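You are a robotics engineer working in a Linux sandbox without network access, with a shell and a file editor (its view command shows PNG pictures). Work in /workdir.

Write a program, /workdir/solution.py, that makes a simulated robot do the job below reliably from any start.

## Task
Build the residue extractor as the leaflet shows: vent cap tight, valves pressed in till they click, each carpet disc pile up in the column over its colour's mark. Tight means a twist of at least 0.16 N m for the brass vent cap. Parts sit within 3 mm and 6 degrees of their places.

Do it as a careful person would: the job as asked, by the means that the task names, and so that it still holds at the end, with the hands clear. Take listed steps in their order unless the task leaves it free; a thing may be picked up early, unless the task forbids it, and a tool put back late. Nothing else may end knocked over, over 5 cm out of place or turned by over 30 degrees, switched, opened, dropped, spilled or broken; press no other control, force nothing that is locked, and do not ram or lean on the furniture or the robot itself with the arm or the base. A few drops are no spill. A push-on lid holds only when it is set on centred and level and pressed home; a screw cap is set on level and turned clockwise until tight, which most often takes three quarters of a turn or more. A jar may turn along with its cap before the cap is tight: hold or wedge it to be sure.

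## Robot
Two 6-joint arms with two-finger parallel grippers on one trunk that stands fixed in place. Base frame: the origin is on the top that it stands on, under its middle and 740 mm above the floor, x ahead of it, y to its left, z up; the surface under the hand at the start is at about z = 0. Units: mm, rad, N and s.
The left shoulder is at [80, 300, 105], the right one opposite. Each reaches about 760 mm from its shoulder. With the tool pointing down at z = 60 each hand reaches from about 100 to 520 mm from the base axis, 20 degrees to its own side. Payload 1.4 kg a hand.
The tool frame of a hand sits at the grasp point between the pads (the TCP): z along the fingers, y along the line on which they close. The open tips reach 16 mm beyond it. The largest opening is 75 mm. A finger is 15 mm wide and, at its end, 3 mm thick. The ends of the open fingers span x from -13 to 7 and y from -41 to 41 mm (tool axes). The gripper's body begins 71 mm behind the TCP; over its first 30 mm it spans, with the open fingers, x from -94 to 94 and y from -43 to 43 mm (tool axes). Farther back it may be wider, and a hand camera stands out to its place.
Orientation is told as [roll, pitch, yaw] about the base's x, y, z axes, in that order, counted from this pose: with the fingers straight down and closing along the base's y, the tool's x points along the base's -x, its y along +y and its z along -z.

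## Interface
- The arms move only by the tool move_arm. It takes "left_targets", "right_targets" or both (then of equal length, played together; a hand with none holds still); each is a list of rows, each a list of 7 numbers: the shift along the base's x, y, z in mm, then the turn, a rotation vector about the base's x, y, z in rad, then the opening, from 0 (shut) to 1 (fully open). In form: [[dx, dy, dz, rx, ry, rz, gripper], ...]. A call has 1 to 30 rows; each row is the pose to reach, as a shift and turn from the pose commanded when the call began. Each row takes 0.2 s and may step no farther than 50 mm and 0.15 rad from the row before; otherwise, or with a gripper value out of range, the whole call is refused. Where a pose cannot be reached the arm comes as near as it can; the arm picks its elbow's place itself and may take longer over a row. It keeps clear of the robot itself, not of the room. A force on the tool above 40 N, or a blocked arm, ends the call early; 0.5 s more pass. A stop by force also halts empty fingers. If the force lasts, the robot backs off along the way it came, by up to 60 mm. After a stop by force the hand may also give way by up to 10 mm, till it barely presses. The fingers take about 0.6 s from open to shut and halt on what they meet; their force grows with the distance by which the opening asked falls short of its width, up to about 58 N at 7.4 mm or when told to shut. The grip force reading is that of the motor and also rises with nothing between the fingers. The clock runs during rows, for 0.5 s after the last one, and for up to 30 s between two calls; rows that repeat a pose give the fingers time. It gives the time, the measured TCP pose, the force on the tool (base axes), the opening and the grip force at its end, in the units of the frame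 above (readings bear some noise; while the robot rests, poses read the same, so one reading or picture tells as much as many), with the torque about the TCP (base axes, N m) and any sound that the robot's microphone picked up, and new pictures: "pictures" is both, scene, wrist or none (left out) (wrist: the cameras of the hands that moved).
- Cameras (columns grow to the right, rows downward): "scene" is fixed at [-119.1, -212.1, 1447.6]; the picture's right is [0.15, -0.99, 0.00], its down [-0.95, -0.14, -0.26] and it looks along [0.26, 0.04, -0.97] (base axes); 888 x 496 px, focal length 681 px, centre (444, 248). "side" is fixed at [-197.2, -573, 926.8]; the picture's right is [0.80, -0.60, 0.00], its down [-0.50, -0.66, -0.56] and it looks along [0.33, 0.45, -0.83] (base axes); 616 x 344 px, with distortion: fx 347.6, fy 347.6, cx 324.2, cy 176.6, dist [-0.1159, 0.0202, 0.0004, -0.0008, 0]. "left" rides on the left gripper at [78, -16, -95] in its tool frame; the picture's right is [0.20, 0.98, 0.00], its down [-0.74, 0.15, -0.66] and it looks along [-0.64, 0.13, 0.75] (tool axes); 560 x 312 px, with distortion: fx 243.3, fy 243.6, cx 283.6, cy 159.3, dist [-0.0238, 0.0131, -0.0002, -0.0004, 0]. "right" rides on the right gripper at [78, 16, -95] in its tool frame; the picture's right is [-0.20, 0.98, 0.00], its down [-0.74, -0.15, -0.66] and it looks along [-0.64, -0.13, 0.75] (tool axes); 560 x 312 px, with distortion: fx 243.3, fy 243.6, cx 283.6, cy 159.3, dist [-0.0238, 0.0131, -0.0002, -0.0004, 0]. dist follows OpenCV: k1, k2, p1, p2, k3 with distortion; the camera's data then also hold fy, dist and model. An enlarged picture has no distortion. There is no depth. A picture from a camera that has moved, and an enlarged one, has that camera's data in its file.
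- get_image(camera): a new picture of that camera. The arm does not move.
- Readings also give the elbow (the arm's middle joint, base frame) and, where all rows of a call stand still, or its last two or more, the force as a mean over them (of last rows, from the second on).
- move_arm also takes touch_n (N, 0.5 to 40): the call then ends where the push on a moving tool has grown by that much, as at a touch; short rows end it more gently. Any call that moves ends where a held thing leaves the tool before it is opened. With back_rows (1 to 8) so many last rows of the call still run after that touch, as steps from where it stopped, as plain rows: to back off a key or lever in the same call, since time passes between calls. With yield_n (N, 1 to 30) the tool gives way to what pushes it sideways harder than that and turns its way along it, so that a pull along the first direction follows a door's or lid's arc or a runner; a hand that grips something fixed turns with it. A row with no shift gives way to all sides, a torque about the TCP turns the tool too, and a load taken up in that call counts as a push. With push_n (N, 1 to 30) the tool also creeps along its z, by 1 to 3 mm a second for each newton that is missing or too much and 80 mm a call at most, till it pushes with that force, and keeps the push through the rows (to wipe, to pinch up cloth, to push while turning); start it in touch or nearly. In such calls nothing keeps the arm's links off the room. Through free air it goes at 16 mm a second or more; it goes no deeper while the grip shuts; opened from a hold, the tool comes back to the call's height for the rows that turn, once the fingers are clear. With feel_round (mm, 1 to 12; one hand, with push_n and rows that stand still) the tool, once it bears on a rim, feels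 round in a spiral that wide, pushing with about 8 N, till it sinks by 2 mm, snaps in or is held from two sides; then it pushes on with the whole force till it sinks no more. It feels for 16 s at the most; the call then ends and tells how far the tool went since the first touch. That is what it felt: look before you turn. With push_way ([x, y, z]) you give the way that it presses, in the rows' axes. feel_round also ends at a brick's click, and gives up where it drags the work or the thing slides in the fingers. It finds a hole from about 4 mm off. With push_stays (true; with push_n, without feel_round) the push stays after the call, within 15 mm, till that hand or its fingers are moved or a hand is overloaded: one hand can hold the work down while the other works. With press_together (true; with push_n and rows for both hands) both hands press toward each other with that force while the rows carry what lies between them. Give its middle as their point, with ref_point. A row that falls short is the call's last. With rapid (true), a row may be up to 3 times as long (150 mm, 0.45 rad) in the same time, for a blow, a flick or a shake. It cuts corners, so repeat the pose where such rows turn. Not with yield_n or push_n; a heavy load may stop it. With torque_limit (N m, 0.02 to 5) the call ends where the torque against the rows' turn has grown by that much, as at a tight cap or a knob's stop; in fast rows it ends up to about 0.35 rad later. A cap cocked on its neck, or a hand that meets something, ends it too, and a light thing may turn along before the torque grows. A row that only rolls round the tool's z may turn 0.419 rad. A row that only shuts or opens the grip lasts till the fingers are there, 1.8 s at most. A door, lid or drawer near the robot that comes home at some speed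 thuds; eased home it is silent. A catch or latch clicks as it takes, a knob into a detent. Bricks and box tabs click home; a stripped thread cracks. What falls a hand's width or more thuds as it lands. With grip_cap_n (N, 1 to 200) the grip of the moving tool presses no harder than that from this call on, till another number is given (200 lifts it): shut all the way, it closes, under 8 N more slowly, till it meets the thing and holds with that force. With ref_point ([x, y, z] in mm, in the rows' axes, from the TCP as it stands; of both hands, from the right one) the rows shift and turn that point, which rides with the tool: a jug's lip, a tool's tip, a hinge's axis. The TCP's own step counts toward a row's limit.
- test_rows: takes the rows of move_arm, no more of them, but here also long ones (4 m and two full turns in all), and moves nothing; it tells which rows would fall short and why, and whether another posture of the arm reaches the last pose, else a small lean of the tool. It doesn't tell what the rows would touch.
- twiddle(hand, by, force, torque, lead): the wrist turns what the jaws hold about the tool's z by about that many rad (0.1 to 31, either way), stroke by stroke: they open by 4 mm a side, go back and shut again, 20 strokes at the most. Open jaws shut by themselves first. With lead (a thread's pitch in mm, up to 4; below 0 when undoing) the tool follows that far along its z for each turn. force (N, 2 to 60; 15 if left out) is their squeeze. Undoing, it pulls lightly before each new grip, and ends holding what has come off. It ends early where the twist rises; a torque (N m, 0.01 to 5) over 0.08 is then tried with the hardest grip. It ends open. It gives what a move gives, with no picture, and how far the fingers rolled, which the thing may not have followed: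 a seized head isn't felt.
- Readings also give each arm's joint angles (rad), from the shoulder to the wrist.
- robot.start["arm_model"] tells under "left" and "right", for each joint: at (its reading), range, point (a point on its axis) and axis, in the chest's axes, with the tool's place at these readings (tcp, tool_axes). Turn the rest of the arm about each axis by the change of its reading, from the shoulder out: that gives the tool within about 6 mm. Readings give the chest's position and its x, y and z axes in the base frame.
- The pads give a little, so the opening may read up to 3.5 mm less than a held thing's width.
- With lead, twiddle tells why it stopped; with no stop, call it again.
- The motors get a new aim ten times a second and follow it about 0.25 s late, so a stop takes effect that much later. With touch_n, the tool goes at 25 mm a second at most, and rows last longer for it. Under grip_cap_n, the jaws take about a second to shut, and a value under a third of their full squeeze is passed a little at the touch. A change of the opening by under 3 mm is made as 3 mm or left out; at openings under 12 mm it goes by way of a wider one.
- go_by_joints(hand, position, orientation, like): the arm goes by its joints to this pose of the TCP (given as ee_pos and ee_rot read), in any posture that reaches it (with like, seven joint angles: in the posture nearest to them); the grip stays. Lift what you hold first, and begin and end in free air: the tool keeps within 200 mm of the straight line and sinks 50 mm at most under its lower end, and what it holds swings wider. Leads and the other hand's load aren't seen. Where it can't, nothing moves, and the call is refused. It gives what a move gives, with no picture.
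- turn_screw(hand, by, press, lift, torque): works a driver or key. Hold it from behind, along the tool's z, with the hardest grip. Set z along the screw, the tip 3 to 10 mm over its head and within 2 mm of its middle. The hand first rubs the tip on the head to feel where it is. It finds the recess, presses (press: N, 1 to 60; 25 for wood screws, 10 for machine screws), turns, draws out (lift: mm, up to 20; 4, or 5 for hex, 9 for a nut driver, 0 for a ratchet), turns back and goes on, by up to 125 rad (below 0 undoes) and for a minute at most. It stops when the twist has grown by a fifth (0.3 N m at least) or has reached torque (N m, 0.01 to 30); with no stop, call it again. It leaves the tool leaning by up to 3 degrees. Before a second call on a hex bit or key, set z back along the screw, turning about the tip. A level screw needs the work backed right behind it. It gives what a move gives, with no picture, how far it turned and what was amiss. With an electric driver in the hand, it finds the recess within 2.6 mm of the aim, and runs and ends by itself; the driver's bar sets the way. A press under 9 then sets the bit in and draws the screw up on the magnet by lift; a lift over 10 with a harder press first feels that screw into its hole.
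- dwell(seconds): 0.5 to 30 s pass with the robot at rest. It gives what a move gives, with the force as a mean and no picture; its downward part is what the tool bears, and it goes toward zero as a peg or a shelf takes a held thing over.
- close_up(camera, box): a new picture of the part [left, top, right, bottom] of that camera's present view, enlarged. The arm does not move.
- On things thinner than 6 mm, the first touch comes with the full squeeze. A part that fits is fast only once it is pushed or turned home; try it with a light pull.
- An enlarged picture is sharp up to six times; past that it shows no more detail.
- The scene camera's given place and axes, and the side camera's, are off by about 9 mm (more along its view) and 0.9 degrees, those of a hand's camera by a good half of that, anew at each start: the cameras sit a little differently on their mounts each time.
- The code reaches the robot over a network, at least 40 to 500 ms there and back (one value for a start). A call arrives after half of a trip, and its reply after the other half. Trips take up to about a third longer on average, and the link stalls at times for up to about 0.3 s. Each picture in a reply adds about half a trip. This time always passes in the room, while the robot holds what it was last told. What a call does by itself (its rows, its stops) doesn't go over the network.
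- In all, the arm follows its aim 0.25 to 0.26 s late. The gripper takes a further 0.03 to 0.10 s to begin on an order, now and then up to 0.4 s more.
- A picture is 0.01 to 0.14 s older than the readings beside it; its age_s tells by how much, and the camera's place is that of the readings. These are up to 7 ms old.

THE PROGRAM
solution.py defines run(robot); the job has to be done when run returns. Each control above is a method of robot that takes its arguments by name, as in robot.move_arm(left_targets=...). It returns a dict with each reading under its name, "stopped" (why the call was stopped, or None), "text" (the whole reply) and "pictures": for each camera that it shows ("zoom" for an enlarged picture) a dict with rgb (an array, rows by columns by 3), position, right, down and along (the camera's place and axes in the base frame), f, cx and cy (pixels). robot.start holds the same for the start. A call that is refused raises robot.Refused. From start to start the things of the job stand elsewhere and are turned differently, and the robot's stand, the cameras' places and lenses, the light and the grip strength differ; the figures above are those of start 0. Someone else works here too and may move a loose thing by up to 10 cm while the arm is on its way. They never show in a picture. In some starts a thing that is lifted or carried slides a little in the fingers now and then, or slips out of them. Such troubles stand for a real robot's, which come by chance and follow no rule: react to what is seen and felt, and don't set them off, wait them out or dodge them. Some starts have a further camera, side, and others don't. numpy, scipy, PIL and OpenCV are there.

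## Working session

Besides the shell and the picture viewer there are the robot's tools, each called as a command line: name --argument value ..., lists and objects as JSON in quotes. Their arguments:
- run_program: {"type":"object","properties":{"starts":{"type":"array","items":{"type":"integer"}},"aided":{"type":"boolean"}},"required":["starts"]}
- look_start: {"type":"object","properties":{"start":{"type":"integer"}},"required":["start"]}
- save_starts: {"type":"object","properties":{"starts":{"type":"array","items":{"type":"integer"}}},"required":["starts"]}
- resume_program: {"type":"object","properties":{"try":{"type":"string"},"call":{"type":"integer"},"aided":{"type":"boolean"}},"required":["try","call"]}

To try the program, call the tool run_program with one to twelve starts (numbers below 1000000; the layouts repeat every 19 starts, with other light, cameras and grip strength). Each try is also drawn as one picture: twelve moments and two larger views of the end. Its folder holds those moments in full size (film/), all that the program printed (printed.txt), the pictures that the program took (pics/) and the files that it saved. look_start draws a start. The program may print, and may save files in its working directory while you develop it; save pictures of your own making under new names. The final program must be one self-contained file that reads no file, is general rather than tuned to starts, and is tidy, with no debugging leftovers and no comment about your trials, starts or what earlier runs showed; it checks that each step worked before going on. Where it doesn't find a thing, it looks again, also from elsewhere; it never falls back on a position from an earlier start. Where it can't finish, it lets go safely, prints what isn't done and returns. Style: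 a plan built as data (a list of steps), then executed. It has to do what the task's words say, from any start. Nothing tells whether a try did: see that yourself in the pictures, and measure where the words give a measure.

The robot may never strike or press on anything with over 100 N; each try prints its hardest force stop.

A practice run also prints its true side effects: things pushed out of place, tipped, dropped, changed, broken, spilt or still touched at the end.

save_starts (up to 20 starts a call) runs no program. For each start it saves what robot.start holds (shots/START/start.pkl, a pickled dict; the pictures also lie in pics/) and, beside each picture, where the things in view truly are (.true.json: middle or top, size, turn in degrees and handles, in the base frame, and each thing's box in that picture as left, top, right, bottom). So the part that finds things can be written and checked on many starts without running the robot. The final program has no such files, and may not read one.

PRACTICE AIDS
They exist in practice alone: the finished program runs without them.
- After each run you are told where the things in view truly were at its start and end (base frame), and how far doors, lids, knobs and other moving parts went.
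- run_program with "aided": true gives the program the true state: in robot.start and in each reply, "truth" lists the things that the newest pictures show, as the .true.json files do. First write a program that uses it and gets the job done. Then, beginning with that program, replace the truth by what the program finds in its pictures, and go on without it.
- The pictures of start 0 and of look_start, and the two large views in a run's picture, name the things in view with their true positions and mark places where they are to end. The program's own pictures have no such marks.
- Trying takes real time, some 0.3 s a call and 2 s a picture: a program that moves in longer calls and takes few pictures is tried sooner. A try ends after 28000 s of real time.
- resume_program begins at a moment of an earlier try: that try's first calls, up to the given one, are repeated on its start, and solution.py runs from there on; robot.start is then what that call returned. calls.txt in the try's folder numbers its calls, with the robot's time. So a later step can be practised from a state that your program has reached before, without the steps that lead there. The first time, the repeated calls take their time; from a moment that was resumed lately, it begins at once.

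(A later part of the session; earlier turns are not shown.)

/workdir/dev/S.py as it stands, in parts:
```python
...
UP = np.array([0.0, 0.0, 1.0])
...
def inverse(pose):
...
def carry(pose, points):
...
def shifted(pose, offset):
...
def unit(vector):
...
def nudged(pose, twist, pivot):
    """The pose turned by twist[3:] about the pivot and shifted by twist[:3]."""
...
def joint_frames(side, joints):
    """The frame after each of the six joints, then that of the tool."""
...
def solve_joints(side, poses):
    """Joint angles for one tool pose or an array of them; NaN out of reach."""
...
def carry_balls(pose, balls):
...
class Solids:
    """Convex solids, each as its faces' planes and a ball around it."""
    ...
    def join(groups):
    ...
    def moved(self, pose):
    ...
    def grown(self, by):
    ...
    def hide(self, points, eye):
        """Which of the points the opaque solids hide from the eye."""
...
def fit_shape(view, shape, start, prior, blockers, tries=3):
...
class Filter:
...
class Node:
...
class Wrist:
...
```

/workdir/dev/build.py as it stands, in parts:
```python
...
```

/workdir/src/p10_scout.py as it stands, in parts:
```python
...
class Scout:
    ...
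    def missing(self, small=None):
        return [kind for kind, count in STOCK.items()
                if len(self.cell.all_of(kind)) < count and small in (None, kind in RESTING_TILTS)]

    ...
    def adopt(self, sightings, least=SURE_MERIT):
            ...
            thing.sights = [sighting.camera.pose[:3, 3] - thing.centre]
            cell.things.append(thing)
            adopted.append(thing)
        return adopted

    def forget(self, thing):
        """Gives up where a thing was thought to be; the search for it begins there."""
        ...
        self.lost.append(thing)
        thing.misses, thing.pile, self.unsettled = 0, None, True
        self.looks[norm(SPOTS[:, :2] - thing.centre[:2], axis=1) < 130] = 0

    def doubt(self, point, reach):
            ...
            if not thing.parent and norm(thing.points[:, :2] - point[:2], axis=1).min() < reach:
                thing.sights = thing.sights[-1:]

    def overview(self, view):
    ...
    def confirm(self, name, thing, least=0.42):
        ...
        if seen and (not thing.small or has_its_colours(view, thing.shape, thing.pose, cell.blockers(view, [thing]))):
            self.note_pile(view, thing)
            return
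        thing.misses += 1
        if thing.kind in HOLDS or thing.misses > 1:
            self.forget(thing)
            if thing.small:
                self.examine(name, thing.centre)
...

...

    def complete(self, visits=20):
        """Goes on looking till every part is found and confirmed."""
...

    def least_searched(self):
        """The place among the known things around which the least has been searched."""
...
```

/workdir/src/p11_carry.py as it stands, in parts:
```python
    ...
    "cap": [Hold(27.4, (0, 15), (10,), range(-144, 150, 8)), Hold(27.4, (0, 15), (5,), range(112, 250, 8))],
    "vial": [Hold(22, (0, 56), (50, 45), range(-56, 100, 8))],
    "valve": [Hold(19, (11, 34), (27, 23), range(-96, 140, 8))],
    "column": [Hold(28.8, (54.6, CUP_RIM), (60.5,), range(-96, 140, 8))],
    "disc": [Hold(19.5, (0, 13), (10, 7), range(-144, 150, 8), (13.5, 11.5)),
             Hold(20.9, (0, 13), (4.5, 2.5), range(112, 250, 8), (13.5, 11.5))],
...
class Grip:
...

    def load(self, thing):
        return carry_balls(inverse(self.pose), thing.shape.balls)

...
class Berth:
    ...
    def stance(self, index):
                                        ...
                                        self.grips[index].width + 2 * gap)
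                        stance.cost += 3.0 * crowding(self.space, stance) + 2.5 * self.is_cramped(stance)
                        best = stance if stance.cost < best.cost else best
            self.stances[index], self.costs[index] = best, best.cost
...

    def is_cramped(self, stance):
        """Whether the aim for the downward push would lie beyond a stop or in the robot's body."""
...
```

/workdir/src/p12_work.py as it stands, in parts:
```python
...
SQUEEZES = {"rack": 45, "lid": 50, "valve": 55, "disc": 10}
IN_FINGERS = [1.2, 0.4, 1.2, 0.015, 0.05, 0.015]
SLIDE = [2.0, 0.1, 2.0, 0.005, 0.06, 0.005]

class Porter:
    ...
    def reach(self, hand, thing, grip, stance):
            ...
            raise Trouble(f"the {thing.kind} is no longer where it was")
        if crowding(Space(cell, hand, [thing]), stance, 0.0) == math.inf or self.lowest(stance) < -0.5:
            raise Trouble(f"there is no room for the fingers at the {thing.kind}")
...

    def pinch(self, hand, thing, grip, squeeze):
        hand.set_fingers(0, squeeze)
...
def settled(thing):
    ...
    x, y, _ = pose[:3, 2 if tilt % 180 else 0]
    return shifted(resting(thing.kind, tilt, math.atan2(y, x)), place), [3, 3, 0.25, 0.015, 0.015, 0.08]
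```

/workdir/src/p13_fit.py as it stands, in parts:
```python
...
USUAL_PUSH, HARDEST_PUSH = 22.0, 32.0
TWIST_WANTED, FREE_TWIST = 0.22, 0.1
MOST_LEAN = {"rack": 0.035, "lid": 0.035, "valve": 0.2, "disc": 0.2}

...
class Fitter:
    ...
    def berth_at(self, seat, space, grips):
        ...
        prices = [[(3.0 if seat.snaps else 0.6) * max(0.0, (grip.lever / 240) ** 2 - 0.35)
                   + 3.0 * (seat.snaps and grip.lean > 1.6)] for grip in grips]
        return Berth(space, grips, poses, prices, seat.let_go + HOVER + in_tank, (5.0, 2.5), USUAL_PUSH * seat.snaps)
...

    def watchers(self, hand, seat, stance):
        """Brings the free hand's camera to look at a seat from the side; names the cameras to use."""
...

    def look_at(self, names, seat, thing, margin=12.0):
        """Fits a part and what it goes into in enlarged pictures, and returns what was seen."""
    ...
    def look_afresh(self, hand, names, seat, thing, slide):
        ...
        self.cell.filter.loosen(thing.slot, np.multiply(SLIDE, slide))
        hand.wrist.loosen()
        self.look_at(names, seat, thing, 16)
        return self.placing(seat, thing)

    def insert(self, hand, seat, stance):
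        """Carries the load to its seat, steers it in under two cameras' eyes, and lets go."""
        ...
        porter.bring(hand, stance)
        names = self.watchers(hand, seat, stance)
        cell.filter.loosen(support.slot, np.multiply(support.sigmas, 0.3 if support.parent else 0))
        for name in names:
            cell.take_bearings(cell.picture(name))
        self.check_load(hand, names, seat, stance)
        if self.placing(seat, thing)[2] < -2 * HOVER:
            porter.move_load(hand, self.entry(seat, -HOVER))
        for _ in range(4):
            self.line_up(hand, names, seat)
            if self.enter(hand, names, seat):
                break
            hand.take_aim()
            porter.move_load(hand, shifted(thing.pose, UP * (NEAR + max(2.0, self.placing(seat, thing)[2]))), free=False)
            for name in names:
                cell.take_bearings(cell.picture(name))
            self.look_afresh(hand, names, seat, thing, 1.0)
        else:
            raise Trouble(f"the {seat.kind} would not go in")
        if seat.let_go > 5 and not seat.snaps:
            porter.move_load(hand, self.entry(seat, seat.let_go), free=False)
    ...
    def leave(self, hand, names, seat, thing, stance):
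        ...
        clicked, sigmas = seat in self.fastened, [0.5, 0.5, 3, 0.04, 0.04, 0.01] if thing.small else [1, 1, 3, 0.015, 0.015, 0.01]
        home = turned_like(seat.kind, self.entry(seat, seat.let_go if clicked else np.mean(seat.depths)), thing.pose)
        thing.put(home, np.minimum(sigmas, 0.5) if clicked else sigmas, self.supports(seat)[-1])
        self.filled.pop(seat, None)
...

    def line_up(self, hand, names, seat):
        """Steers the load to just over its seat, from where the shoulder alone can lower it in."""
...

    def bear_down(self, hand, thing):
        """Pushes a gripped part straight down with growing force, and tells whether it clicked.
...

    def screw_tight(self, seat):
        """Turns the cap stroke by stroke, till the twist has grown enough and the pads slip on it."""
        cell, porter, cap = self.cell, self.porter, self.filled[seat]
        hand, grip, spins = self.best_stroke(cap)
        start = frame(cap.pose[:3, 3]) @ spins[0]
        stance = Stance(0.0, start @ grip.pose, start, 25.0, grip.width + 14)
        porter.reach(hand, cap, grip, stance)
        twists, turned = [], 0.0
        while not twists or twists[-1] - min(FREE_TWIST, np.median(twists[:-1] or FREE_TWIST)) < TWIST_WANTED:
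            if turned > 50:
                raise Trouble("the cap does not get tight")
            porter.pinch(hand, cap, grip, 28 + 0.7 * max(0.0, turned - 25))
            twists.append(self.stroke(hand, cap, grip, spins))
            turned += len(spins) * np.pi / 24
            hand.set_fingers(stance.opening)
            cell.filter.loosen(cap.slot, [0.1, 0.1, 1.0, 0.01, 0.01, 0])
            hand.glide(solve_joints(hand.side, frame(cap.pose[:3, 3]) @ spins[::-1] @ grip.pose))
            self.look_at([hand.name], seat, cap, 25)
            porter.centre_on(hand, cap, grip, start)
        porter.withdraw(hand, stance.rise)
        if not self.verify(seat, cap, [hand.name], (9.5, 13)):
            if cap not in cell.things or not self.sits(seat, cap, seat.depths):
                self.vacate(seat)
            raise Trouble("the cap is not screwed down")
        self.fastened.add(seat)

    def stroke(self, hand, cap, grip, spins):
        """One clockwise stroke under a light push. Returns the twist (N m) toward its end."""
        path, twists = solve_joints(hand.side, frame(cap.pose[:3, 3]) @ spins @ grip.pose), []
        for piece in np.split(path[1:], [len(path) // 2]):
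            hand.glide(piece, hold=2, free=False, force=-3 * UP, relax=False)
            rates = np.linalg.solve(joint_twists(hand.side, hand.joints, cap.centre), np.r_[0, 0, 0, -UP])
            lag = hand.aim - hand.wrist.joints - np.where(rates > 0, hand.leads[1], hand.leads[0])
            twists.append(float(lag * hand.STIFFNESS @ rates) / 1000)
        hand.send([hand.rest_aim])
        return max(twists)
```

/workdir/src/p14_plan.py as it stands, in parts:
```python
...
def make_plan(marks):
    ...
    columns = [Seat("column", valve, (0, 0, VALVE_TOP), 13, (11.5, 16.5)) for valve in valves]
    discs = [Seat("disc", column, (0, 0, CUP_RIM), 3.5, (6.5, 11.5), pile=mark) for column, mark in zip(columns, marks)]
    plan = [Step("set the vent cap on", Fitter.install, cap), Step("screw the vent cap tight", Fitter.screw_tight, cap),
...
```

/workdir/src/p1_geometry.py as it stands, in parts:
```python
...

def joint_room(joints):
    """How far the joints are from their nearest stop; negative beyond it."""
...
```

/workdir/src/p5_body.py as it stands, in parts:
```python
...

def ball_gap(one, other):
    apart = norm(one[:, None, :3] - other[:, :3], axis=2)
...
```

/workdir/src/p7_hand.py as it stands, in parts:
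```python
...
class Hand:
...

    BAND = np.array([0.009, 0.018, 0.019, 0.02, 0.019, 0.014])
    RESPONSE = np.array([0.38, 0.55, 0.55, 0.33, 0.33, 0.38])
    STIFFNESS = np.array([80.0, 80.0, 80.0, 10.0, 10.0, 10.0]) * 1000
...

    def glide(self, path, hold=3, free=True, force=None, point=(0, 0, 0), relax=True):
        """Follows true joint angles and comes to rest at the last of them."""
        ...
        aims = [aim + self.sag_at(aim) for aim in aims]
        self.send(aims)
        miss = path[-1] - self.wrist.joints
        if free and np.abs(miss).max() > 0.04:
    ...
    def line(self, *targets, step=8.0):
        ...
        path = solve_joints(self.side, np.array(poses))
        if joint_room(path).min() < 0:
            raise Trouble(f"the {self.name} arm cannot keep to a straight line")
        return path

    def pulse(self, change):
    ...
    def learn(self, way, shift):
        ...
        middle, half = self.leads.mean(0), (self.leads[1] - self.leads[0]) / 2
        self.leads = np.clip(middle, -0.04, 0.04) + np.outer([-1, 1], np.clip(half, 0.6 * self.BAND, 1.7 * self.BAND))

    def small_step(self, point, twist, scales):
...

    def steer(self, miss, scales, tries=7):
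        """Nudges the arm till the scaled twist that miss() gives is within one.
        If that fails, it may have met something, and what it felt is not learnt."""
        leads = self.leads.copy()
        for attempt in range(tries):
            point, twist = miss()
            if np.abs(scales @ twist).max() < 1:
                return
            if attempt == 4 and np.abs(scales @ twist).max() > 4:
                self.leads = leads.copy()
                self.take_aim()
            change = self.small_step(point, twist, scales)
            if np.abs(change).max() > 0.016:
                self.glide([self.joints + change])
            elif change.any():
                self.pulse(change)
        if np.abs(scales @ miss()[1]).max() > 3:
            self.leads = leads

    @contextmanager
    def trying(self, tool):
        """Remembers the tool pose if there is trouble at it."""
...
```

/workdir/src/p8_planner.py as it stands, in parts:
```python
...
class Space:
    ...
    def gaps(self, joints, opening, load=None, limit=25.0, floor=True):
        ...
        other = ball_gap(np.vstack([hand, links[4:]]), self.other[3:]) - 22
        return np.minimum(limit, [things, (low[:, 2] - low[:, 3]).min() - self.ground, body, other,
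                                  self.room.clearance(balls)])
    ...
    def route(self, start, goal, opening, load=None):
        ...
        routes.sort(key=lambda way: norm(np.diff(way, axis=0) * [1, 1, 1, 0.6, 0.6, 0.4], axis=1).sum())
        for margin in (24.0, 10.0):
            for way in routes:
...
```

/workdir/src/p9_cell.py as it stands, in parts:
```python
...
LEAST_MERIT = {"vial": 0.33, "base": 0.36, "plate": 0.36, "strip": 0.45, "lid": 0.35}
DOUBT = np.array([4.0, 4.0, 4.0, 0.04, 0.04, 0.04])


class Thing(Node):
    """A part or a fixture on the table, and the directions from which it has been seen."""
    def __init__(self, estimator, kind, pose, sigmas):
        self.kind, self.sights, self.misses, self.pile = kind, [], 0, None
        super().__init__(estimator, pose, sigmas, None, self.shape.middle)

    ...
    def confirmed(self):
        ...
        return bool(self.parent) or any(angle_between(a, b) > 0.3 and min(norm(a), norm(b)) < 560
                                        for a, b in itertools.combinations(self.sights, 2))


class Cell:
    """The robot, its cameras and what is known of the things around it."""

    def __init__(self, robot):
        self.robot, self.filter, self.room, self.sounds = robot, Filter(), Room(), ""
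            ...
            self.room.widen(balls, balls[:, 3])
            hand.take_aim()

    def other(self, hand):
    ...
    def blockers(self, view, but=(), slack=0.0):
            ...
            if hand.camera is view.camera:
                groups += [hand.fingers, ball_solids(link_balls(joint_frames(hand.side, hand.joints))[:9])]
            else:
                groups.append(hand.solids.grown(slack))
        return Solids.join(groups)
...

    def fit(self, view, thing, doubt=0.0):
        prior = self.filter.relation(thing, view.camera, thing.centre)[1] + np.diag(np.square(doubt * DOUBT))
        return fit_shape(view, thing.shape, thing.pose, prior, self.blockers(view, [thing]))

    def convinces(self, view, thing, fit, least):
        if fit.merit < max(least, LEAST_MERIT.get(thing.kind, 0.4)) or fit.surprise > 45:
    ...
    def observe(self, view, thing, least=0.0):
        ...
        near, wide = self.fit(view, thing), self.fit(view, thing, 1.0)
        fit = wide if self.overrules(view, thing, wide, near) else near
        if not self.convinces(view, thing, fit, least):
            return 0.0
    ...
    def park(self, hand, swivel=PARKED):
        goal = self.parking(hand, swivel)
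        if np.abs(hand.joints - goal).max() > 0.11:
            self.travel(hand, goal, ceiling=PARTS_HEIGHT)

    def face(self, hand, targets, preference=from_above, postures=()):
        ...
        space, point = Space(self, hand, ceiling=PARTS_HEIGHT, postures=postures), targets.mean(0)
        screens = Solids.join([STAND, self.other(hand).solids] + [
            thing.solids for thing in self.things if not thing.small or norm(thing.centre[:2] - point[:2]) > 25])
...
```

```bash
cd /workdir/dev; cat ed.py; python - <<'E'
from ed import sub, cut
sub('p1_geometry.py','''def joint_room(joints):''','''def kept_within_stops(side, joints, pose):
    """The joint angles for a pose, brought within their stops at the cost of the tool's turn."""
    weights = np.repeat([1.0, 25.0], 3)
    for _ in range(4 if joint_room(joints) < 0.01 else 0):
        joints = within_stops(joints)
        free = np.minimum(joints - JOINT_LOW, JOINT_HIGH - joints) > 0.005
        now = tool_pose(side, joints)
        slopes = joint_twists(side, joints, now[:3, 3]) * weights[:, None] * free
        miss = twist_between(now, pose, now[:3, 3]) * weights
        joints = joints + np.linalg.solve(slopes.T @ slopes + np.eye(6) * 10, slopes.T @ miss)
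    return within_stops(joints)


def joint_room(joints):''')
f='p7_hand.py'
sub(f,'''    BAND = np.array([0.009, 0.018, 0.019, 0.02, 0.019, 0.014])
''','''    BAND = np.array([0.01, 0.018, 0.02, 0.023, 0.02, 0.016])
''')
sub(f,'''    def glide(self, path, hold=3, free=True, force=None, point=(0, 0, 0), relax=True):''',
'''    def glide(self, path, hold=3, free=True, force=None, point=(0, 0, 0), relax=True, **options):''')
sub(f,'''        self.send(aims)
        miss = path[-1]''','''        self.send(aims, **options)
        miss = path[-1]''')
sub(f,'''        if joint_room(path).min() < 0:
            raise Trouble(f"the {self.name} arm cannot keep to a straight line")
        return path
''','''        if joint_room(path).min() < -0.2:
            raise Trouble(f"the {self.name} arm cannot keep to a straight line")
        return [kept_within_stops(self.side, joints, pose) for joints, pose in zip(path, poses)]

    def dip(self, angle):
        """Turns the shoulder alone, and leads it farther as long as it has not come along."""
        start, shoulder = self.joints, np.eye(6)[1]
        for lead in (0, 0.006, 0.012, 0.018):
            self.glide(spaced(self.joints, start + shoulder * (angle + math.copysign(lead, angle)), 0.008), free=False)
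            if (self.joints - start)[1] / angle > 0.7:
                break
''')
sub(f,'''        self.leads = np.clip(middle, -0.04, 0.04) + np.outer([-1, 1], np.clip(half, 0.6 * self.BAND, 1.7 * self.BAND))
''','''        half = np.clip(half, 0.6 * self.BAND, 1.7 * self.BAND)
        self.leads = np.clip(middle, -0.012, 0.012) + np.outer([-1, 1], half)

    def expect(self, joints):
        """Draws the friction bands toward their usual widths in a new posture."""
        band = self.BAND.copy()
        band[1] = 0.009 + norm((tool_pose(self.side, joints)[:3, 3] - arm_root(self.side))[:2]) / 35000
        self.leads += 0.4 * (np.array([-band, band]) - self.leads)
''')
cut(f,'''    def steer(self''','''    @contextmanager''','''    def steer(self, miss, scales, tries=7):
        """Nudges the arm till the scaled twist that miss() gives is within one, and tells whether it
        came near that. If not, it may have met something, and what it felt is not learnt."""
        leads = self.leads.copy()
        for attempt in range(tries):
            point, twist = miss()
            if np.abs(scales @ twist).max() < 1:
                return True
            if attempt == 4 and np.abs(scales @ twist).max() > 4:
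                self.leads = leads.copy()
                self.take_aim()
            change = self.small_step(point, twist, scales)
            if np.abs(change).max() > 0.016:
                self.glide([self.joints + change])
            elif change.any():
                self.pulse(change)
        near = np.abs(scales @ miss()[1]).max() < 3
        self.leads = self.leads if near else leads
        return near

''')

f='p8_planner.py'
sub(f,'for margin in (24.0, 10.0):','for margin in (24.0, 10.0, 4.0):')

f='p9_cell.py'
sub(f,'''        self.kind, self.sights, self.misses, self.pile = kind, [], 0, None
''','''        self.kind, self.sights, self.misses, self.visits, self.pile = kind, [], 0, 0, None
''')
sub(f,'''                                        for a, b in itertools.combinations(self.sights, 2))
''','''                                        for a, b in itertools.combinations(self.sights, 2))

    @property
    def suspect(self):
        """Whether it may be an illusion, since two looks from near by have not borne it out."""
        return self.visits >= 2 and not self.confirmed
''')
sub(f,'''    def fit(self, view, thing, doubt=0.0):
        prior = self.filter.relation(thing, view.camera, thing.centre)[1] + np.diag(np.square(doubt * DOUBT))
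        return fit_shape(view, thing.shape, thing.pose, prior, self.blockers(view, [thing]))
''','''    def fit(self, view, thing, doubt=0.0, shift=0.0):
        prior = self.filter.relation(thing, view.camera, thing.centre)[1] + np.diag(np.square(doubt * DOUBT))
        return fit_shape(view, thing.shape, thing.pose @ frame((shift, 0, 0)), prior, self.blockers(view, [thing]))

    def recount_stations(self, view, thing):
        """Moves a loose lid or rack on by one of its like stations, if it fits clearly better there."""
        if thing.kind in ("lid", "rack") and not isinstance(thing.parent, Thing):
            pitch = STATIONS[1] - STATIONS[0]
            merits = {shift: self.fit(view, thing, 1.0, shift).merit for shift in (0, -pitch, pitch)}
            shift = max(merits, key=merits.get)
            if merits[shift] > max(merits[0] + 0.1, 0.5):
                thing.put(thing.pose @ frame((shift, 0, 0)), np.maximum(thing.sigmas, DOUBT / 4), thing.parent)
''')
sub(f,'''        hand.take_aim()
        if opening is not None:''','''        hand.expect(goal)
        hand.take_aim()
        if opening is not None:''')
sub(f,'''        goal = self.parking(hand, swivel)
        if np.abs(hand.joints - goal).max() > 0.11:
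            self.travel(hand, goal, ceiling=PARTS_HEIGHT)
''','''        """Folds an arm away; if it cannot be, the other one goes out of its way first."""
        goal, other = self.parking(hand, swivel), self.other(hand)
        if np.abs(hand.joints - goal).max() > 0.11:
            try:
                self.travel(hand, goal, ceiling=PARTS_HEIGHT)
            except Trouble:
                self.travel(other, self.parking(other), ceiling=PARTS_HEIGHT)
                self.travel(hand, goal, ceiling=PARTS_HEIGHT)
''')
E
grep -n "STATIONS" ../src/p3_parts.py | head -3; cat ../src/p6_search.py
```

```text
def sub(f,a,b,n=1):
    f='/workdir/src/'+f if not f.startswith('/') else f
    s=open(f).read(); assert s.count(a)>=1,(f,a); open(f,'w').write(s.replace(a,b,n))
def cut(f,a,b,new):
    f='/workdir/src/'+f; s=open(f).read(); i=s.index(a); j=s.index(b,i) if b else len(s); open(f,'w').write(s[:i]+new+s[j:])
4:STATIONS = (-60, -20, 20, 60)
27:    for x in STATIONS:
37:    for x in STATIONS:
# --------------------------------------------------------- searching a picture

RESTING_TILTS = {"valve": (90, 0, 180), "column": (0, 82, 180), "vial": (0, 90),
                 "disc": (0, 180, 90), "cap": (0, 180, 90)}
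COLOURFUL = ("valve", "disc", "cap")
SPOTS = np.array([(x, y, 0.0) for x in range(-20, 800, 20) for y in range(-940, 760, 20)
                  if math.hypot(x - 60, abs(y) - 300) < 720])


def resting(kind, tilt, yaw=0.0):
    """The pose of a part that rests on the table with its middle over the origin."""
    shape, pose = SHAPES[kind], turn(2, yaw) @ turn(1, math.radians(tilt))
    x, y, _ = carry(pose, shape.middle)
    return shifted(pose, (-x, -y, -carry(pose, shape.corners)[:, 2].min()))


def overhead(view, spots, height, grain):
    """The view as if its camera looked straight down: a shift on the table is one in it."""
    low, high = spots[:, :2].min(0), spots[:, :2].max(0)
    size = ((high - low) / grain).astype(int) + 1
    flat = np.mgrid[:size[0], :size[1]].T * grain * [1, -1] + [low[0], high[1]]
    pixels, depths = view.project(np.dstack([flat, np.full(flat.shape[:2], height)]))
    source = cv2.GaussianBlur(view.image, (0, 0), 0.4 * grain * view.scale(spots.mean(0)))
    centre = (view.eye[:2] - flat[0, 0]) * [1, -1] / grain + 0.5
    top = View({"rgb": sample(source, pixels), "f": (view.eye[2] - height) / grain, "cx": centre[0], "cy": centre[1]},
               SimpleNamespace(pose=frame(view.eye, np.diag([1.0, -1.0, -1.0]))))
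    top.level(1)[1][~view.inside(pixels) | (depths < 20)] = 0
    return top


def busy_spots(view, spots, kind):
    """Those of the spots near which the picture has edges and, if the part has them, colours."""
    image, ways, _ = view.level(2)
    sign = norm(ways, axis=2) > 0.5
    if kind in COLOURFUL:
        balanced = image / view.camera.white + 1
        sign &= np.ptp(balanced, axis=2) > 0.17 * balanced.max(2)
    size = 2 * int(8 * view.scale(spots.mean(0))) + 1
    share = cv2.blur(sign.astype(np.float32), (size, size))
    return spots[sample(share, view.project(spots + UP * 10)[0][None] / 2)[0] > 0.02]


def likely_poses(view, kind, spots):
    """Resting poses near the spots, those first at which the part's edges match best."""
    shape, found = SHAPES[kind], []
    grain, border = float(np.clip(shape.radius / 28, 0.9, 4)), shape.radius * 1.6 + 25
    for tilt in RESTING_TILTS.get(kind, (0,)):
        height = carry(resting(kind, tilt), shape.middle)[2]
        top = overhead(view, np.vstack([spots - border, spots + border]), height, grain)
        reach = float(np.clip(1.3 * grain * (view.eye[2] - height) / height, 20, 40 * grain))
        period = np.pi if kind in ("rack", "lid", "plate", "strip") else 2 * np.pi
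        upright = kind in RESTING_TILTS and tilt % 180 == 0
        yaws = np.linspace(0, period, 1 if upright else int(period * shape.radius / grain / 4), endpoint=False)
        rests = [resting(kind, tilt, yaw) for yaw in yaws if kind != "leaflet" or math.cos(yaw) > 0.2]
        blocks = (spots - spots.min(0)) // (2 * reach)
        for block in np.unique(blocks, axis=0):
            near = spots[(blocks == block).all(1)]
            place, steps = (near.min(0) + near.max(0)) / 2, int((np.ptp(near, axis=0).max() / 2 + 14) / grain)
            maps = []
            for rest in rests:
                trace = Trace(top, shape, shifted(rest, place), NOTHING, 3.0, 50, cropped=False)
                scores = shift_scores(top.level(1)[1], trace.pixels, trace.normals, steps)
                maps.append(scores * min(1, len(trace) / 25))
            for value, x, y in peaks(np.max(maps, axis=0), 3, 6):
                rest = rests[int(np.argmax([scores[y, x] for scores in maps]))]
                found.append((value, shifted(rest, place + np.array([x - steps, steps - y, 0]) * grain)))
    return [pose for value, pose in sorted(found, key=lambda item: -item[0]) if value > 0.2]


def chroma(colour):
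    return np.asarray(colour, float) / np.mean(colour)


def tint_of(colour):
    """The name of a colour that is given relative to the table around it."""
    name = min(TINTS, key=lambda name: norm(chroma(colour) - chroma(TINTS[name])))
    if name == "grey":
        return "white" if colour.mean() > 1.08 else "dark" if colour.mean() < 0.75 else "grey"
    return name


def name_piles(colours):
    """Shares the names of the pile colours out among some colours, of which some may be None."""
    def mismatch(names):
        return sum(norm(chroma(colour) - chroma(TINTS[name])) ** 2
                   for colour, name in zip(colours, names) if colour is not None)

    return min(itertools.permutations(PILES, len(colours)), key=mismatch)


def colours_at(view, points, blockers):
    """The colours of those of the points that the view can see."""
    pixels, depths = view.project(points)
    seen = view.inside(pixels) & (depths > 20) & ~blockers.hide(points, view.eye)
    return sample(view.smooth, pixels[None])[0][seen] + 1.0


def table_white(view, blockers):
    """The colour cast of a camera, from the greyest spots of the table ahead."""
    colours = colours_at(view, SPOTS[norm(SPOTS - [300, 0, 0], axis=1) < 420], blockers)
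    colours = np.vstack([np.ones(3), colours / colours.mean(1, keepdims=True)])
    return np.median(colours[np.argsort(colours.std(1))[:len(colours) * 2 // 3 + 1]], axis=0)


def bare_table(view, blockers):
    """The spots at which a view shows the grey or blue top of the bench, rather than a wall."""
    grid = np.mgrid[-200:780:20, -960:980:20, 0:1][..., 0].T.astype(float)
    pixels, depths = view.project(grid)
    colours = (sample(view.smooth, pixels) + 1) / view.camera.white
    seen = view.inside(pixels) & (depths > 50)
    seen[seen] = ~blockers.hide(grid[seen], view.eye)
    level = colours.mean(2)
    tints = colours / level[..., None]
    grey = (norm(tints - 1, axis=2) < 0.06) & (level > 0.45 * np.percentile(np.r_[level[seen], 0], 75))
    table = seen & (grey | (tints[..., 2] - tints[..., 0] > 0.3))
    return grid[cv2.erode(table.astype(np.uint8), np.ones((3, 3), np.uint8), borderValue=0) > 0]


def patch_colours(view, shape, pose, blockers):
    """The colour of each patch of a shape; None where too little of it shows."""
    blockers = Solids.join([blockers, shape.solids.moved(pose).grown(-0.5)])
    angles = np.arange(0, 2 * np.pi, 0.15)
    around = np.c_[np.cos(angles), np.sin(angles), 0 * angles] * (shape.radius + 12)
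    table = colours_at(view, around + carry(pose, shape.middle) * [1, 1, 0], blockers)
    light = view.camera.white * (np.median(table.mean(1)) if len(table) > 4 else np.median(view.smooth[::8, ::8]))
    found = []
    for spots, _ in shape.patches:
        points, normals = carry(pose, spots[:, :3]), spots[:, 3:] @ pose[:3, :3].T
        facing = normals @ unit(view.eye - points.mean(0)) > 0.4
        colours = colours_at(view, points[facing], blockers) if facing.any() else []
        found.append(np.median(colours, axis=0) / light if len(colours) >= 8 else None)
    return found


def colour_checks(view, shape, pose, blockers):
    """For each patch of a shape that shows, whether it has the right colour."""
    colours = patch_colours(view, shape, pose, blockers)
    return [tint_of(colour) in tints for colour, (_, tints) in zip(colours, shape.patches) if colour is not None]


def has_its_colours(view, shape, pose, blockers):
    return set(colour_checks(view, shape, pose, blockers)) == {True}
```

```bash
cd /workdir/dev; python - <<'E'
from ed import sub, cut
f='p9_cell.py'
cut(f,'''    def recount_stations''','''    def convinces''','''    def miscounted(self, view, thing, merit):
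        """Moves a loose lid or rack on by one of its like stations if it fits clearly better there."""
        if thing.kind not in ("lid", "rack") or isinstance(thing.parent, Thing) or merit > 0.62:
            return False
        best, shift = max((self.fit(view, thing, 1.0, shift).merit, shift) for shift in (-PITCH, PITCH))
        if best < max(merit + 0.1, 0.5):
            return False
        thing.put(thing.pose @ frame((shift, 0, 0)), IN_FINGERS if thing.held else ON_TABLE, thing.parent)
        return True

''')
sub(f,'''        fit = wide if self.overrules(view, thing, wide, near) else near
        if not self.convinces(view, thing, fit, least):''','''        if self.miscounted(view, thing, wide.merit):
            near = wide = self.fit(view, thing, 1.0)
        fit = wide if self.overrules(view, thing, wide, near) else near
        if not self.convinces(view, thing, fit, least if wide.merit < least else 0.0):''')
sub(f,'''DOUBT = np.array([4.0, 4.0, 4.0, 0.04, 0.04, 0.04])
''','''DOUBT = np.array([4.0, 4.0, 4.0, 0.04, 0.04, 0.04])
ON_TABLE = [3, 3, 0.25, 0.015, 0.015, 0.08]
IN_FINGERS = [1.2, 0.4, 1.2, 0.015, 0.05, 0.015]
''')
sub('p12_work.py','''IN_FINGERS = [1.2, 0.4, 1.2, 0.015, 0.05, 0.015]
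''','')
sub('p12_work.py','place), [3, 3, 0.25, 0.015, 0.015, 0.08]','place), ON_TABLE')
sub('p3_parts.py','STATIONS = (-60, -20, 20, 60)','STATIONS, PITCH = (-60, -20, 20, 60), 40')

f='p10_scout.py'
sub(f,'''                if len(self.cell.all_of(kind)) < count and small in (None, kind in RESTING_TILTS)]''',
'''                if sum(not thing.suspect for thing in self.cell.all_of(kind)) < count
                and small in (None, kind in RESTING_TILTS)]''')
sub(f,'''            cell.things.append(thing)
            adopted.append(thing)
''','''            cell.things.append(thing)
            adopted.append(thing)
            if len(cell.all_of(kind)) > STOCK[kind]:
                cell.things.remove(next(other for other in cell.all_of(kind) if other.suspect))
''')
sub(f,'''        thing.misses, thing.pile, self.unsettled = 0, None, True''','''        thing.misses, thing.visits, thing.pile, self.unsettled = 0, 0, None, True''')
sub(f,'''                thing.sights = thing.sights[-1:]
''','''                thing.sights, thing.visits = thing.sights[-1:], 0
''')
sub(f,'''            self.note_pile(view, thing)
            return
        thing.misses += 1
''','''            self.note_pile(view, thing)
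            return
        if thing.small and cell.share_in_sight(view, thing) < 0.55:
            return
        thing.misses += 1
''')
cut(f,'''    def complete(self''','''    def least_searched''','''    def wanted(self):
        return set(self.missing()) & {"base", *HOLDS}

    def complete(self, rounds=20):
        """Goes on looking till every part is found and confirmed."""
        cell, visits = self.cell, []
        if self.lost and self.wanted():
            for hand in cell.hands:
                cell.park(hand)
            self.sweep("scene")
        for _ in range(rounds):
            wanted, unsure = self.wanted(), [thing for thing in cell.all_of(*HOLDS) if not thing.confirmed]
            places = [(thing.centre, thing.sights) for thing in unsure]
            places += [(point, []) for _, kind, point in sorted(self.leads, key=lambda lead: -lead[0])
                       if kind in wanted][:1]
            places += [(thing.centre, []) for thing in self.lost if thing.kind in wanted]
            places = [place for place in places if sum(norm(place[0] - past) < 30 for past, _ in visits) < 2]
            if not places and not wanted:
                break
            point, sights = places[0] if places else (self.least_searched(), [])
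            hand = self.visit(point, sights + [sight for past, sight in visits if norm(past - point) < 30])
            visits.append((point, hand.camera.pose[:3, 3] - point if hand else UP))
            for thing in unsure:
                thing.visits += norm(thing.centre - point) < 15
            if hand:
                self.search_around(hand, point)
            self.leads = [lead for lead in self.leads if norm(lead[2] - point) > 30]
            self.looks[norm(SPOTS - point, axis=1) < 100] += 0.5
        else:
            for thing in cell.things:
                thing.visits = -math.inf if thing.suspect else thing.visits
        self.unsettled = False

    def search_around(self, hand, point):
        """Searches what a hand's camera sees of the table around a point, a lead there first."""
        for _, kind, lead in self.leads:
            if kind in self.missing(small=True) and norm(lead - point) < 60:
                self.examine(hand.name, lead)
                break
        if self.wanted():
            self.sweep(hand.name, norm(SPOTS - point, axis=1) < 260)

''')

f='p11_carry.py'
sub(f,'''    "vial": [Hold(22, (0, 56), (50, 45), range(-56, 100, 8))],
    "valve": [Hold(19, (11, 34), (27, 23), range(-96, 140, 8))],
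    "column": [Hold(28.8, (54.6, CUP_RIM), (60.5,), range(-96, 140, 8))],
''','''    "vial": [Hold(22, (0, 56), (50, 45), range(-136, 140, 8)),
             Hold(22, (0, 56), (30, 12), range(-136, 140, 16), (9.0,), cost=1.0)],
    "valve": [Hold(19, (11, 34), (27, 23), range(-136, 140, 8)),
              Hold(19, (11, 34), (31, 15), range(-136, 140, 16), (9.0,), cost=1.5)],
    "column": [Hold(28.8, (54.6, CUP_RIM), (60.5,), range(-136, 140, 8)),
               Hold(19, (19, 47), (38, 26), range(-136, 140, 16), (9.0,), cost=1.5)],
''')
sub(f,'''    def load(self, thing):''','''    @property
    def tips(self):
        """How far the shut fingers stay above the part's foot."""
        return lowest_point(carry_balls(self.pose, finger_balls(round(self.width))))

    def load(self, thing):''')
sub(f,'''                        stance.cost += 3.0 * crowding(self.space, stance) + 2.5 * self.is_cramped(stance)
''','''                        stance.cost += 2.5 * self.is_cramped(stance) + 2.0 * self.is_screened(stance)
                        stance.cost += 3.0 * crowding(self.space, stance)
''')
sub(f,'''    def is_cramped(self, stance):''','''    def is_screened(self, stance):
        """Whether something stands between the hovering hand's camera and the part."""
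        eye = carry(stance.above, self.space.hand.camera.local[:3, 3])
        return self.space.solids.hide(carry(stance.tool, [(0, 0, 6.0)]), eye)[0]

    def is_cramped(self, stance):''')
sub('p5_body.py','''def ball_gap(one, other):''','''def lowest_point(balls):
    return float((balls[:, 2] - balls[:, 3]).min())


def ball_gap(one, other):''')
sub('p8_planner.py','(low[:, 2] - low[:, 3]).min() - self.ground','lowest_point(low) - self.ground')

f='p12_work.py'
cut(f,'''        if crowding(Space(cell, hand, [thing]), stance, 0.0)''','''    def pinch(''','''        over_table = lowest_point(carry_balls(stance.tool, finger_balls(round(stance.opening))))
        if crowding(Space(cell, hand, [thing]), stance, 0.0) == math.inf or over_table < -0.5:
            raise Trouble(f"there is no room for the fingers at the {thing.kind}")
        hand.glide(hand.line(stance.above, shifted(stance.tool, UP * np.clip(7 - over_table, 0, 4))))
        return self.centre_on(hand, thing, grip, part)

    def centre_on(self, hand, thing, grip, part):
        """Steers the fingers, which are around a part already, to their exact place on it."""
        def miss():
            place = hand.pose[:3, 3]
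            return place, twist_between(hand.pose, turned_like(thing.kind, thing.pose, part) @ grip.pose, place)

        for _ in range(3):
            points = thing.points if thing.small else carry(hand.pose, [(0, 45, 25), (0, -45, 25), (0, 0, -10)])
            if thing not in self.look([hand.name], [thing], points):
                self.look([hand.name], [thing], points, 40)
            shift = miss()[1][:3]
            if norm(shift) > 20 or abs(shift @ hand.pose[:3, 1]) > (hand.opening - grip.width) / 2 + 3:
                raise Trouble(f"the fingers have missed the {thing.kind}")
            if hand.steer(miss, np.diag([1.2, 1.2, 1.0, 25, 25, 25])) and norm(shift) < 7:
                break
        return turned_like(thing.kind, thing.pose, part)

''')

f='p13_fit.py'
sub(f,'''TWIST_WANTED, FREE_TWIST = 0.22, 0.1
''','''CAP_TWIST, CAP_SQUEEZE, MOST_STROKES = 0.26, 38, 20
''')
sub(f,'''                   + 3.0 * (seat.snaps and grip.lean > 1.6)] for grip in grips]''',
'''                   + 3.0 * (seat.snaps and grip.lean > 1.6) + 0.5 * max(0.0, seat.let_go + 1 - grip.tips)]
                  for grip in grips]''')
cut(f,'''    def watchers(''','''    def look_at(''','''    def watchers(self, hand, seat, stance, sights):
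        """Brings the free hand's camera to look at a seat from the side, if it can from a new one;
        names the cameras to use."""
        cell, helper, entry = self.cell, self.cell.other(hand), self.entry(seat)
        own = unit(hand.camera.pose[:3, 3] - entry[:3, 3])
        rim = hand.load.shape.balls[hand.load.shape.balls[:, 2] < 10, :3]
        targets = carry(entry, rim[::1 + len(rim) // 16] + UP * NEAR)
        tool = turned_like(seat.kind, self.entry(seat, -NEAR), hand.load.pose) @ inverse(hand.load.local)

        def preference(joints, ways):
            return 4 * (ways @ own) ** 2 + sum(5 * (ways @ sight) ** 4 for sight in sights)

        postures = [solve_joints(hand.side, tool), hand.joints, solve_joints(hand.side, stance.tool)]
        postures = [joints for joints in postures if np.isfinite(joints).all()]
        names = [hand.name, helper.name] if cell.face(helper, targets, preference, postures) else [hand.name, *cell.fixed]
        sights.append(unit(cell.lenses[names[1]].eye - entry[:3, 3]))
        for name in names:
            cell.take_bearings(cell.picture(name))
        return names

''')
cut(f,'''        names = self.watchers(hand, seat, stance)
''','''        if seat.let_go > 5''','''        cell.filter.loosen(support.slot, np.multiply(support.sigmas, 0.3 if support.parent else 0))
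        sights = []
        names = self.watchers(hand, seat, stance, sights)
        self.check_load(hand, names, seat, stance)
        if self.placing(seat, thing)[2] < -2 * HOVER:
            porter.move_load(hand, self.entry(seat, -HOVER))
        for guess in (0, 0, 1.3, -1.3, 2.5, -2.5):
            if self.line_up(hand, names, seat, guess) and self.enter(hand, names, seat):
                break
            hand.take_aim()
            rise = 2 * NEAR + max(0.0, self.placing(seat, thing)[2])
            porter.move_load(hand, shifted(thing.pose, UP * rise), free=False)
            self.look_afresh(hand, names, seat, thing, 1.0)
            names = self.watchers(hand, seat, stance, sights)
            self.look_at(names, seat, thing)
        else:
            raise Trouble(f"the {seat.kind} would not go in")
''')
sub(f,'''        home = turned_like(seat.kind, self.entry(seat, seat.let_go if clicked else np.mean(seat.depths)), thing.pose)
''','''        home = self.entry(seat, seat.let_go if clicked else np.mean(seat.depths))
''')
cut(f,'''    def line_up(''','''    def bear_down(''','''    def line_up(self, hand, names, seat, guess):
        """Steers the load to just over its seat, from where the shoulder alone can lower it in, and tells
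        whether it got there. The guess (mm) shifts that place in the direction that is least well seen."""
        thing, swing_up, stuck = hand.load, self.shoulder_swing(hand)[0], 0
        spread = self.cell.filter.relation(thing, self.supports(seat)[-1], thing.pose[:3, 3])[1][:2, :2]
        vague = np.linalg.eigh(spread)[1][:, 1]
        offset = swing_up * NEAR + np.r_[vague * math.copysign(1, vague @ [1, 0.3]) * guess, np.zeros(4)]

        def miss():
            entry, foot = turned_like(seat.kind, self.entry(seat), thing.pose), thing.pose[:3, 3]
            return foot, twist_between(thing.pose, nudged(entry, offset, entry[:3, 3]), foot)

        tolerances = (0.35, 0.35, 1.3, 0.03, 0.03, 0.1) if thing.small else (0.35, 0.35, 1.3, 0.01, 0.01, 0.004)
        scales = (np.eye(6) - np.outer(swing_up - np.eye(6)[2], np.eye(6)[2])) / np.c_[tolerances].T
        for _ in range(6):
            stuck += not hand.steer(miss, scales)
            self.look_at(names, seat, thing)
            if stuck == 3 or np.abs(scales @ miss()[1]).max() < 1.4:
                break
        return np.abs(scales @ miss()[1]).max() < 5

    def enter(self, hand, names, seat):
        """Lowers the load into the mouth of its seat, pushes it on if it has to snap in, and tells whether it is in."""
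        thing = hand.load
        tips = Grip(inverse(thing.local), hand.load_width, 0.0).tips
        drop = np.clip(tips, 2.0, min(seat.let_go + 1, 5.0)) - self.placing(seat, thing)[2]
        hand.dip(-max(drop, 1.0) * self.shoulder_swing(hand)[1])
        aside, lean, depth = self.look_afresh(hand, names, seat, thing, 0.5)
        if seat.snaps and depth > 0.3 and aside < 2.5 and lean < 0.15:
            if self.bear_down(hand, thing):
                self.fastened.add(seat)
                return True
            aside, lean, depth = self.look_afresh(hand, names, seat, thing, 1.0)
        return (depth > np.clip(tips - 2.5, 0.6, 2.0) and aside < min(3.5, 0.7 + 0.8 * depth)
                and lean < 1.2 * MOST_LEAN.get(thing.kind, 0.1))

''')
cut(f,'''    def screw_tight(''',None,'''    def screw_tight(self, seat):
        """Turns the cap stroke by stroke, till two strokes in a row end at the wanted twist."""
        cell, porter, cap = self.cell, self.porter, self.filled[seat]
        hand, grip, spins = self.best_stroke(cap)
        start = frame(cap.pose[:3, 3]) @ spins[0]
        stance = Stance(0.0, start @ grip.pose, start, 25.0, grip.width + 14)
        porter.reach(hand, cap, grip, stance)
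        stops = []
        while stops[-2:] != [True, True]:
            if len(stops) * len(spins) > 26 * MOST_STROKES:
                raise Trouble("the cap does not get tight")
            porter.pinch(hand, cap, grip, CAP_SQUEEZE)
            path = solve_joints(hand.side, frame(cap.pose[:3, 3]) @ spins @ grip.pose)
            stops.append(self.stroke(hand, path))
            hand.set_fingers(stance.opening)
            cell.filter.loosen(cap.slot, [0.1, 0.1, 1.0, 0.01, 0.01, 0])
            hand.glide(path[np.argmin(norm(path - hand.joints, axis=1))::-1])
            self.look_at([hand.name], seat, cap, 25)
            porter.centre_on(hand, cap, grip, start)
        porter.withdraw(hand, stance.rise)
        if not self.verify(seat, cap, [hand.name], (9.3, 13)):
            if cap not in cell.things or not self.sits(seat, cap, seat.depths):
                self.vacate(seat)
            raise Trouble("the cap is not screwed down")
        self.fastened.add(seat)

    @staticmethod
    def stroke(hand, path):
        """One clockwise stroke under a light push; tells whether the twist has ended it."""
        try:
            hand.glide(path[1:], hold=2, free=False, force=-3 * UP, torque_limit=CAP_TWIST)
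        except Trouble as trouble:
            if "torque grew" not in str(trouble):
                raise
            hand.take_aim()
            return True
        return False
''')
sub('p14_plan.py','3.5, (6.5, 11.5), pile=mark)','3.5, (5.5, 12), pile=mark)')
f='p9_cell.py'
sub(f,'''        screens = Solids.join([STAND, self.other(hand).solids] + [''','''        screens = Solids.join([STAND, self.other(hand).solids_at(postures[0] if postures else None)] + [''')
f='p7_hand.py'
sub(f,'''    @property
    def fingers(self):
        return finger_shape(round(max(self.opening, self.load_width), 1)).solids.moved(self.pose).grown(0.7)

    @property
    def solids(self):
        balls = [link_balls(joint_frames(self.side, self.joints)), carry_balls(self.pose, palm_balls(self.side))]
        return Solids.join([self.fingers, ball_solids(np.vstack(balls))])
''','''    def fingers_at(self, pose):
        return finger_shape(round(max(self.opening, self.load_width), 1)).solids.moved(pose).grown(0.7)

    def solids_at(self, joints):
        frames = joint_frames(self.side, joints)
        balls = np.vstack([link_balls(frames), carry_balls(frames[-1], palm_balls(self.side))])
        return Solids.join([self.fingers_at(frames[-1]), ball_solids(balls)])
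''')
f='p9_cell.py'
sub(f,'''        screens = Solids.join([STAND, self.other(hand).solids_at(postures[0] if postures else None)] + [''','''        other = self.other(hand)
        screens = Solids.join([STAND, other.solids_at([*postures, other.joints][0])] + [''')
sub(f,'groups += [hand.fingers, ball','groups += [hand.fingers_at(hand.pose), ball')
sub(f,'hand.solids.grown(slack)','hand.solids_at(hand.joints).grown(slack)')
E
grep -n "\.fingers\b\|hand\.solids\b\|\.lowest(" ../src/*.py; python build.py; python - <<'E'
import sys; sys.path.insert(0,'/workdir/dev')
from d1 import *
for k in HOLDS: print(k,len(grips_of(k)))
print([(round(math.degrees(g.lean)),g.height,round(g.tips,1),round(g.cost,2)) for g in grips_of('disc') if g.lean<1.2])
E
```

```text
cap 110
vial 176
valve 176
column 83
disc 220
rack 20
lid 37
[(64, 10, -43.9, np.float64(0.6)), (64, 10, -43.9, np.float64(0.32)), (56, 10, -30.7, np.float64(0.64)), (56, 10, -31.1, np.float64(0.32)), (48, 10, -17.1, np.float64(0.64)), (48, 10, -17.7, np.float64(0.4)), (40, 10, -3.1, np.float64(0.64)), (40, 10, -4.0, np.float64(0.44)), (32, 10, 5.2, np.float64(0.68)), (32, 10, 4.0, np.float64(0.48)), (24, 10, 5.8, np.float64(0.68)), (24, 10, 4.3, np.float64(0.48)), (16, 10, 6.5, np.float64(0.68)), (16, 10, 4.8, np.float64(0.52)), (8, 10, 7.2, np.float64(0.68)), (8, 10, 5.4, np.float64(0.52)), (0, 10, 8.0, np.float64(0.68)), (0, 10, 6.0, np.float64(0.52)), (8, 10, 7.2, np.float64(0.68)), (8, 10, 5.0, np.float64(0.52)), (16, 10, 6.4, np.float64(0.68)), (16, 10, 4.2, np.float64(0.52)), (24, 10, 5.6, np.float64(0.68)), (24, 10, 3.4, np.float64(0.48)), (32, 10, 4.9, np.float64(0.68)), (32, 10, 2.8, np.float64(0.48)), (40, 10, 4.3, np.float64(0.64)), (40, 10, 2.2, np.float64(0.44)), (48, 10, 3.8, np.float64(0.64)), (48, 10, 1.8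, np.float64(0.4)), (56, 10, 3.3, np.float64(0.64)), (56, 10, 1.5, np.float64(0.32)), (64, 10, 3.0, np.float64(0.6)), (64, 10, 1.3, np.float64(0.24)), (64, 7, -46.9, np.float64(0.36)), (64, 7, -46.9, np.float64(0.08)), (56, 7, -33.7, np.float64(0.4)), (56, 7, -34.1, np.float64(0.08)), (48, 7, -20.1, np.float64(0.4)), (48, 7, -20.7, np.float64(0.16)), (40, 7, -6.1, np.float64(0.4)), (40, 7, -7.0, np.float64(0.2)), (32, 7, 2.2, np.float64(0.44)), (32, 7, 1.0, np.float64(0.24)), (24, 7, 2.8, np.float64(0.44)), (24, 7, 1.3, np.float64(0.24)), (16, 7, 3.5, np.float64(0.44)), (16, 7, 1.8, np.float64(0.28)), (8, 7, 4.2, np.float64(0.44)), (8, 7, 2.4, np.float64(0.28)), (0, 7, 5.0, np.float64(0.44)), (0, 7, 3.0, np.float64(0.28)), (8, 7, 4.2, np.float64(0.44)), (8, 7, 2.0, np.float64(0.28)), (16, 7, 3.4, np.float64(0.44)), (16, 7, 1.2, np.float64(0.28)), (24, 7, 2.6, np.float64(0.44)), (24, 7, 0.4, np.float64(0.24)), (32, 7, 1.9, np.float64(0.44)), (32, 7, -0.2, np.float64(0.24)), (40, 7, 1.3, np.float64(0.4)), (40, 7, -0.8, np.float64(0.2)), (48, 7, 0.8, np.float64(0.4)), (48, 7, -1.2, np.float64(0.16)), (56, 7, 0.3, np.float64(0.4)), (56, 7, -1.5, np.float64(0.08)), (64, 7, -0.0, np.float64(0.36)), (64, 7, -1.7, 0.0)]
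```

```bash
cd /workdir/dev; python - <<'E'
from ed import sub, cut
f='p11_carry.py'
sub(f,'''        """How far the shut fingers stay above the part's foot."""
        return lowest_point(carry_balls(self.pose, finger_balls(round(self.width))))
''','''        """How far the shut fingers, where they lie close to the part's axis, stay above its foot."""
        balls = carry_balls(self.pose, finger_balls(round(self.width)))
        return lowest_point(balls[np.argsort(norm(balls[:, :2], axis=1))[:24]])
''')
sub('p13_fit.py','0.5 * max(0.0, seat.let_go + 1 - grip.tips)','0.5 * max(0.0, 4.5 - grip.tips)')
sub('p12_work.py','''            hand.wrist.loosen()
            if hand.load:
''','''            hand.wrist.loosen()
            if hand.pose[2, 3] < PARTS_HEIGHT:
                self.scout.doubt(hand.pose[:3, 3], 40)
            if hand.load:
''')
E
python build.py; python - <<'E'
import sys; sys.path.insert(0,'/workdir/dev')
from d1 import *
print([(round(math.degrees(g.lean)),g.height,round(g.tips,1)) for g in grips_of('disc') if g.lean<1.2][:36:3])
for k in HOLDS: print(k,min(g.tips for g in grips_of(k) if g.lean<1.7))
E
ls -d ../runs/*/scout.pkl | tr '\n' ' '; ls -d ../runs/*/cp | tr '\n' ' '
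```

```text
[(64, 10, 2.2), (56, 10, 2.7), (40, 10, 4.6), (32, 10, 4.0), (16, 10, 6.5), (8, 10, 5.4), (8, 10, 7.2), (16, 10, 4.2), (32, 10, 4.9), (40, 10, 2.2), (56, 10, 3.3), (64, 10, 1.3)]
cap -2.837414343646015
vial 1.1194706428317889
valve 4.119470642831789
column 16.394832237520443
disc -6.391081727402566
rack 42.55693174942367
lid 15.610625427336556
../runs/016_start114/scout.pkl ../runs/016_start116/scout.pkl ../runs/016_start118/scout.pkl ../runs/016_start121/scout.pkl ../runs/016_start124/scout.pkl ../runs/016_start131/scout.pkl ../runs/017_start190/scout.pkl ../runs/017_start191/scout.pkl ../runs/017_start192/scout.pkl ../runs/017_start193/scout.pkl ../runs/017_start194/scout.pkl ../runs/017_start197/scout.pkl ../runs/017_start199/scout.pkl ../runs/017_start200/scout.pkl ../runs/017_start201/scout.pkl ../runs/017_start204/scout.pkl ../runs/017_start207/scout.pkl ../runs/017_start208/scout.pkl ../runs/018_start211/cp ../runs/018_start213/cp ../runs/018_start214/cp ../runs/018_start216/cp ../runs/018_start219/cp ../runs/018_start220/cp ../runs/018_start221/cp ../runs/018_start222/cp ../runs/018_start224/cp ../runs/018_start225/cp ../runs/018_start226/cp ../runs/018_start227/cp ../runs/019_start214/cp ../runs/019_start221/cp ../runs/019_start222/cp ../runs/023_start214/cp ../runs/023_start222/cp ../runs/023_start224/cp ../runs/023_start225/cp ../runs/024_start228/cp ../runs/024_start229/cp ../runs/024_start231/cp ../runs/024_start232/cp ../runs/024_start234/cp ../runs/024_start235/cp ../runs/024_start236/cp ../runs/024_start237/cp ../runs/024_start238/cp ../runs/024_start239/cp ../runs/024_start242/cp ../runs/024_start245/cp ../runs/026_start247/cp ../runs/026_start248/cp ../runs/026_start249/cp ../runs/026_start250/cp ../runs/026_start252/cp ../runs/026_start253/cp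 ../runs/026_start254/cp ../runs/026_start255/cp 
```

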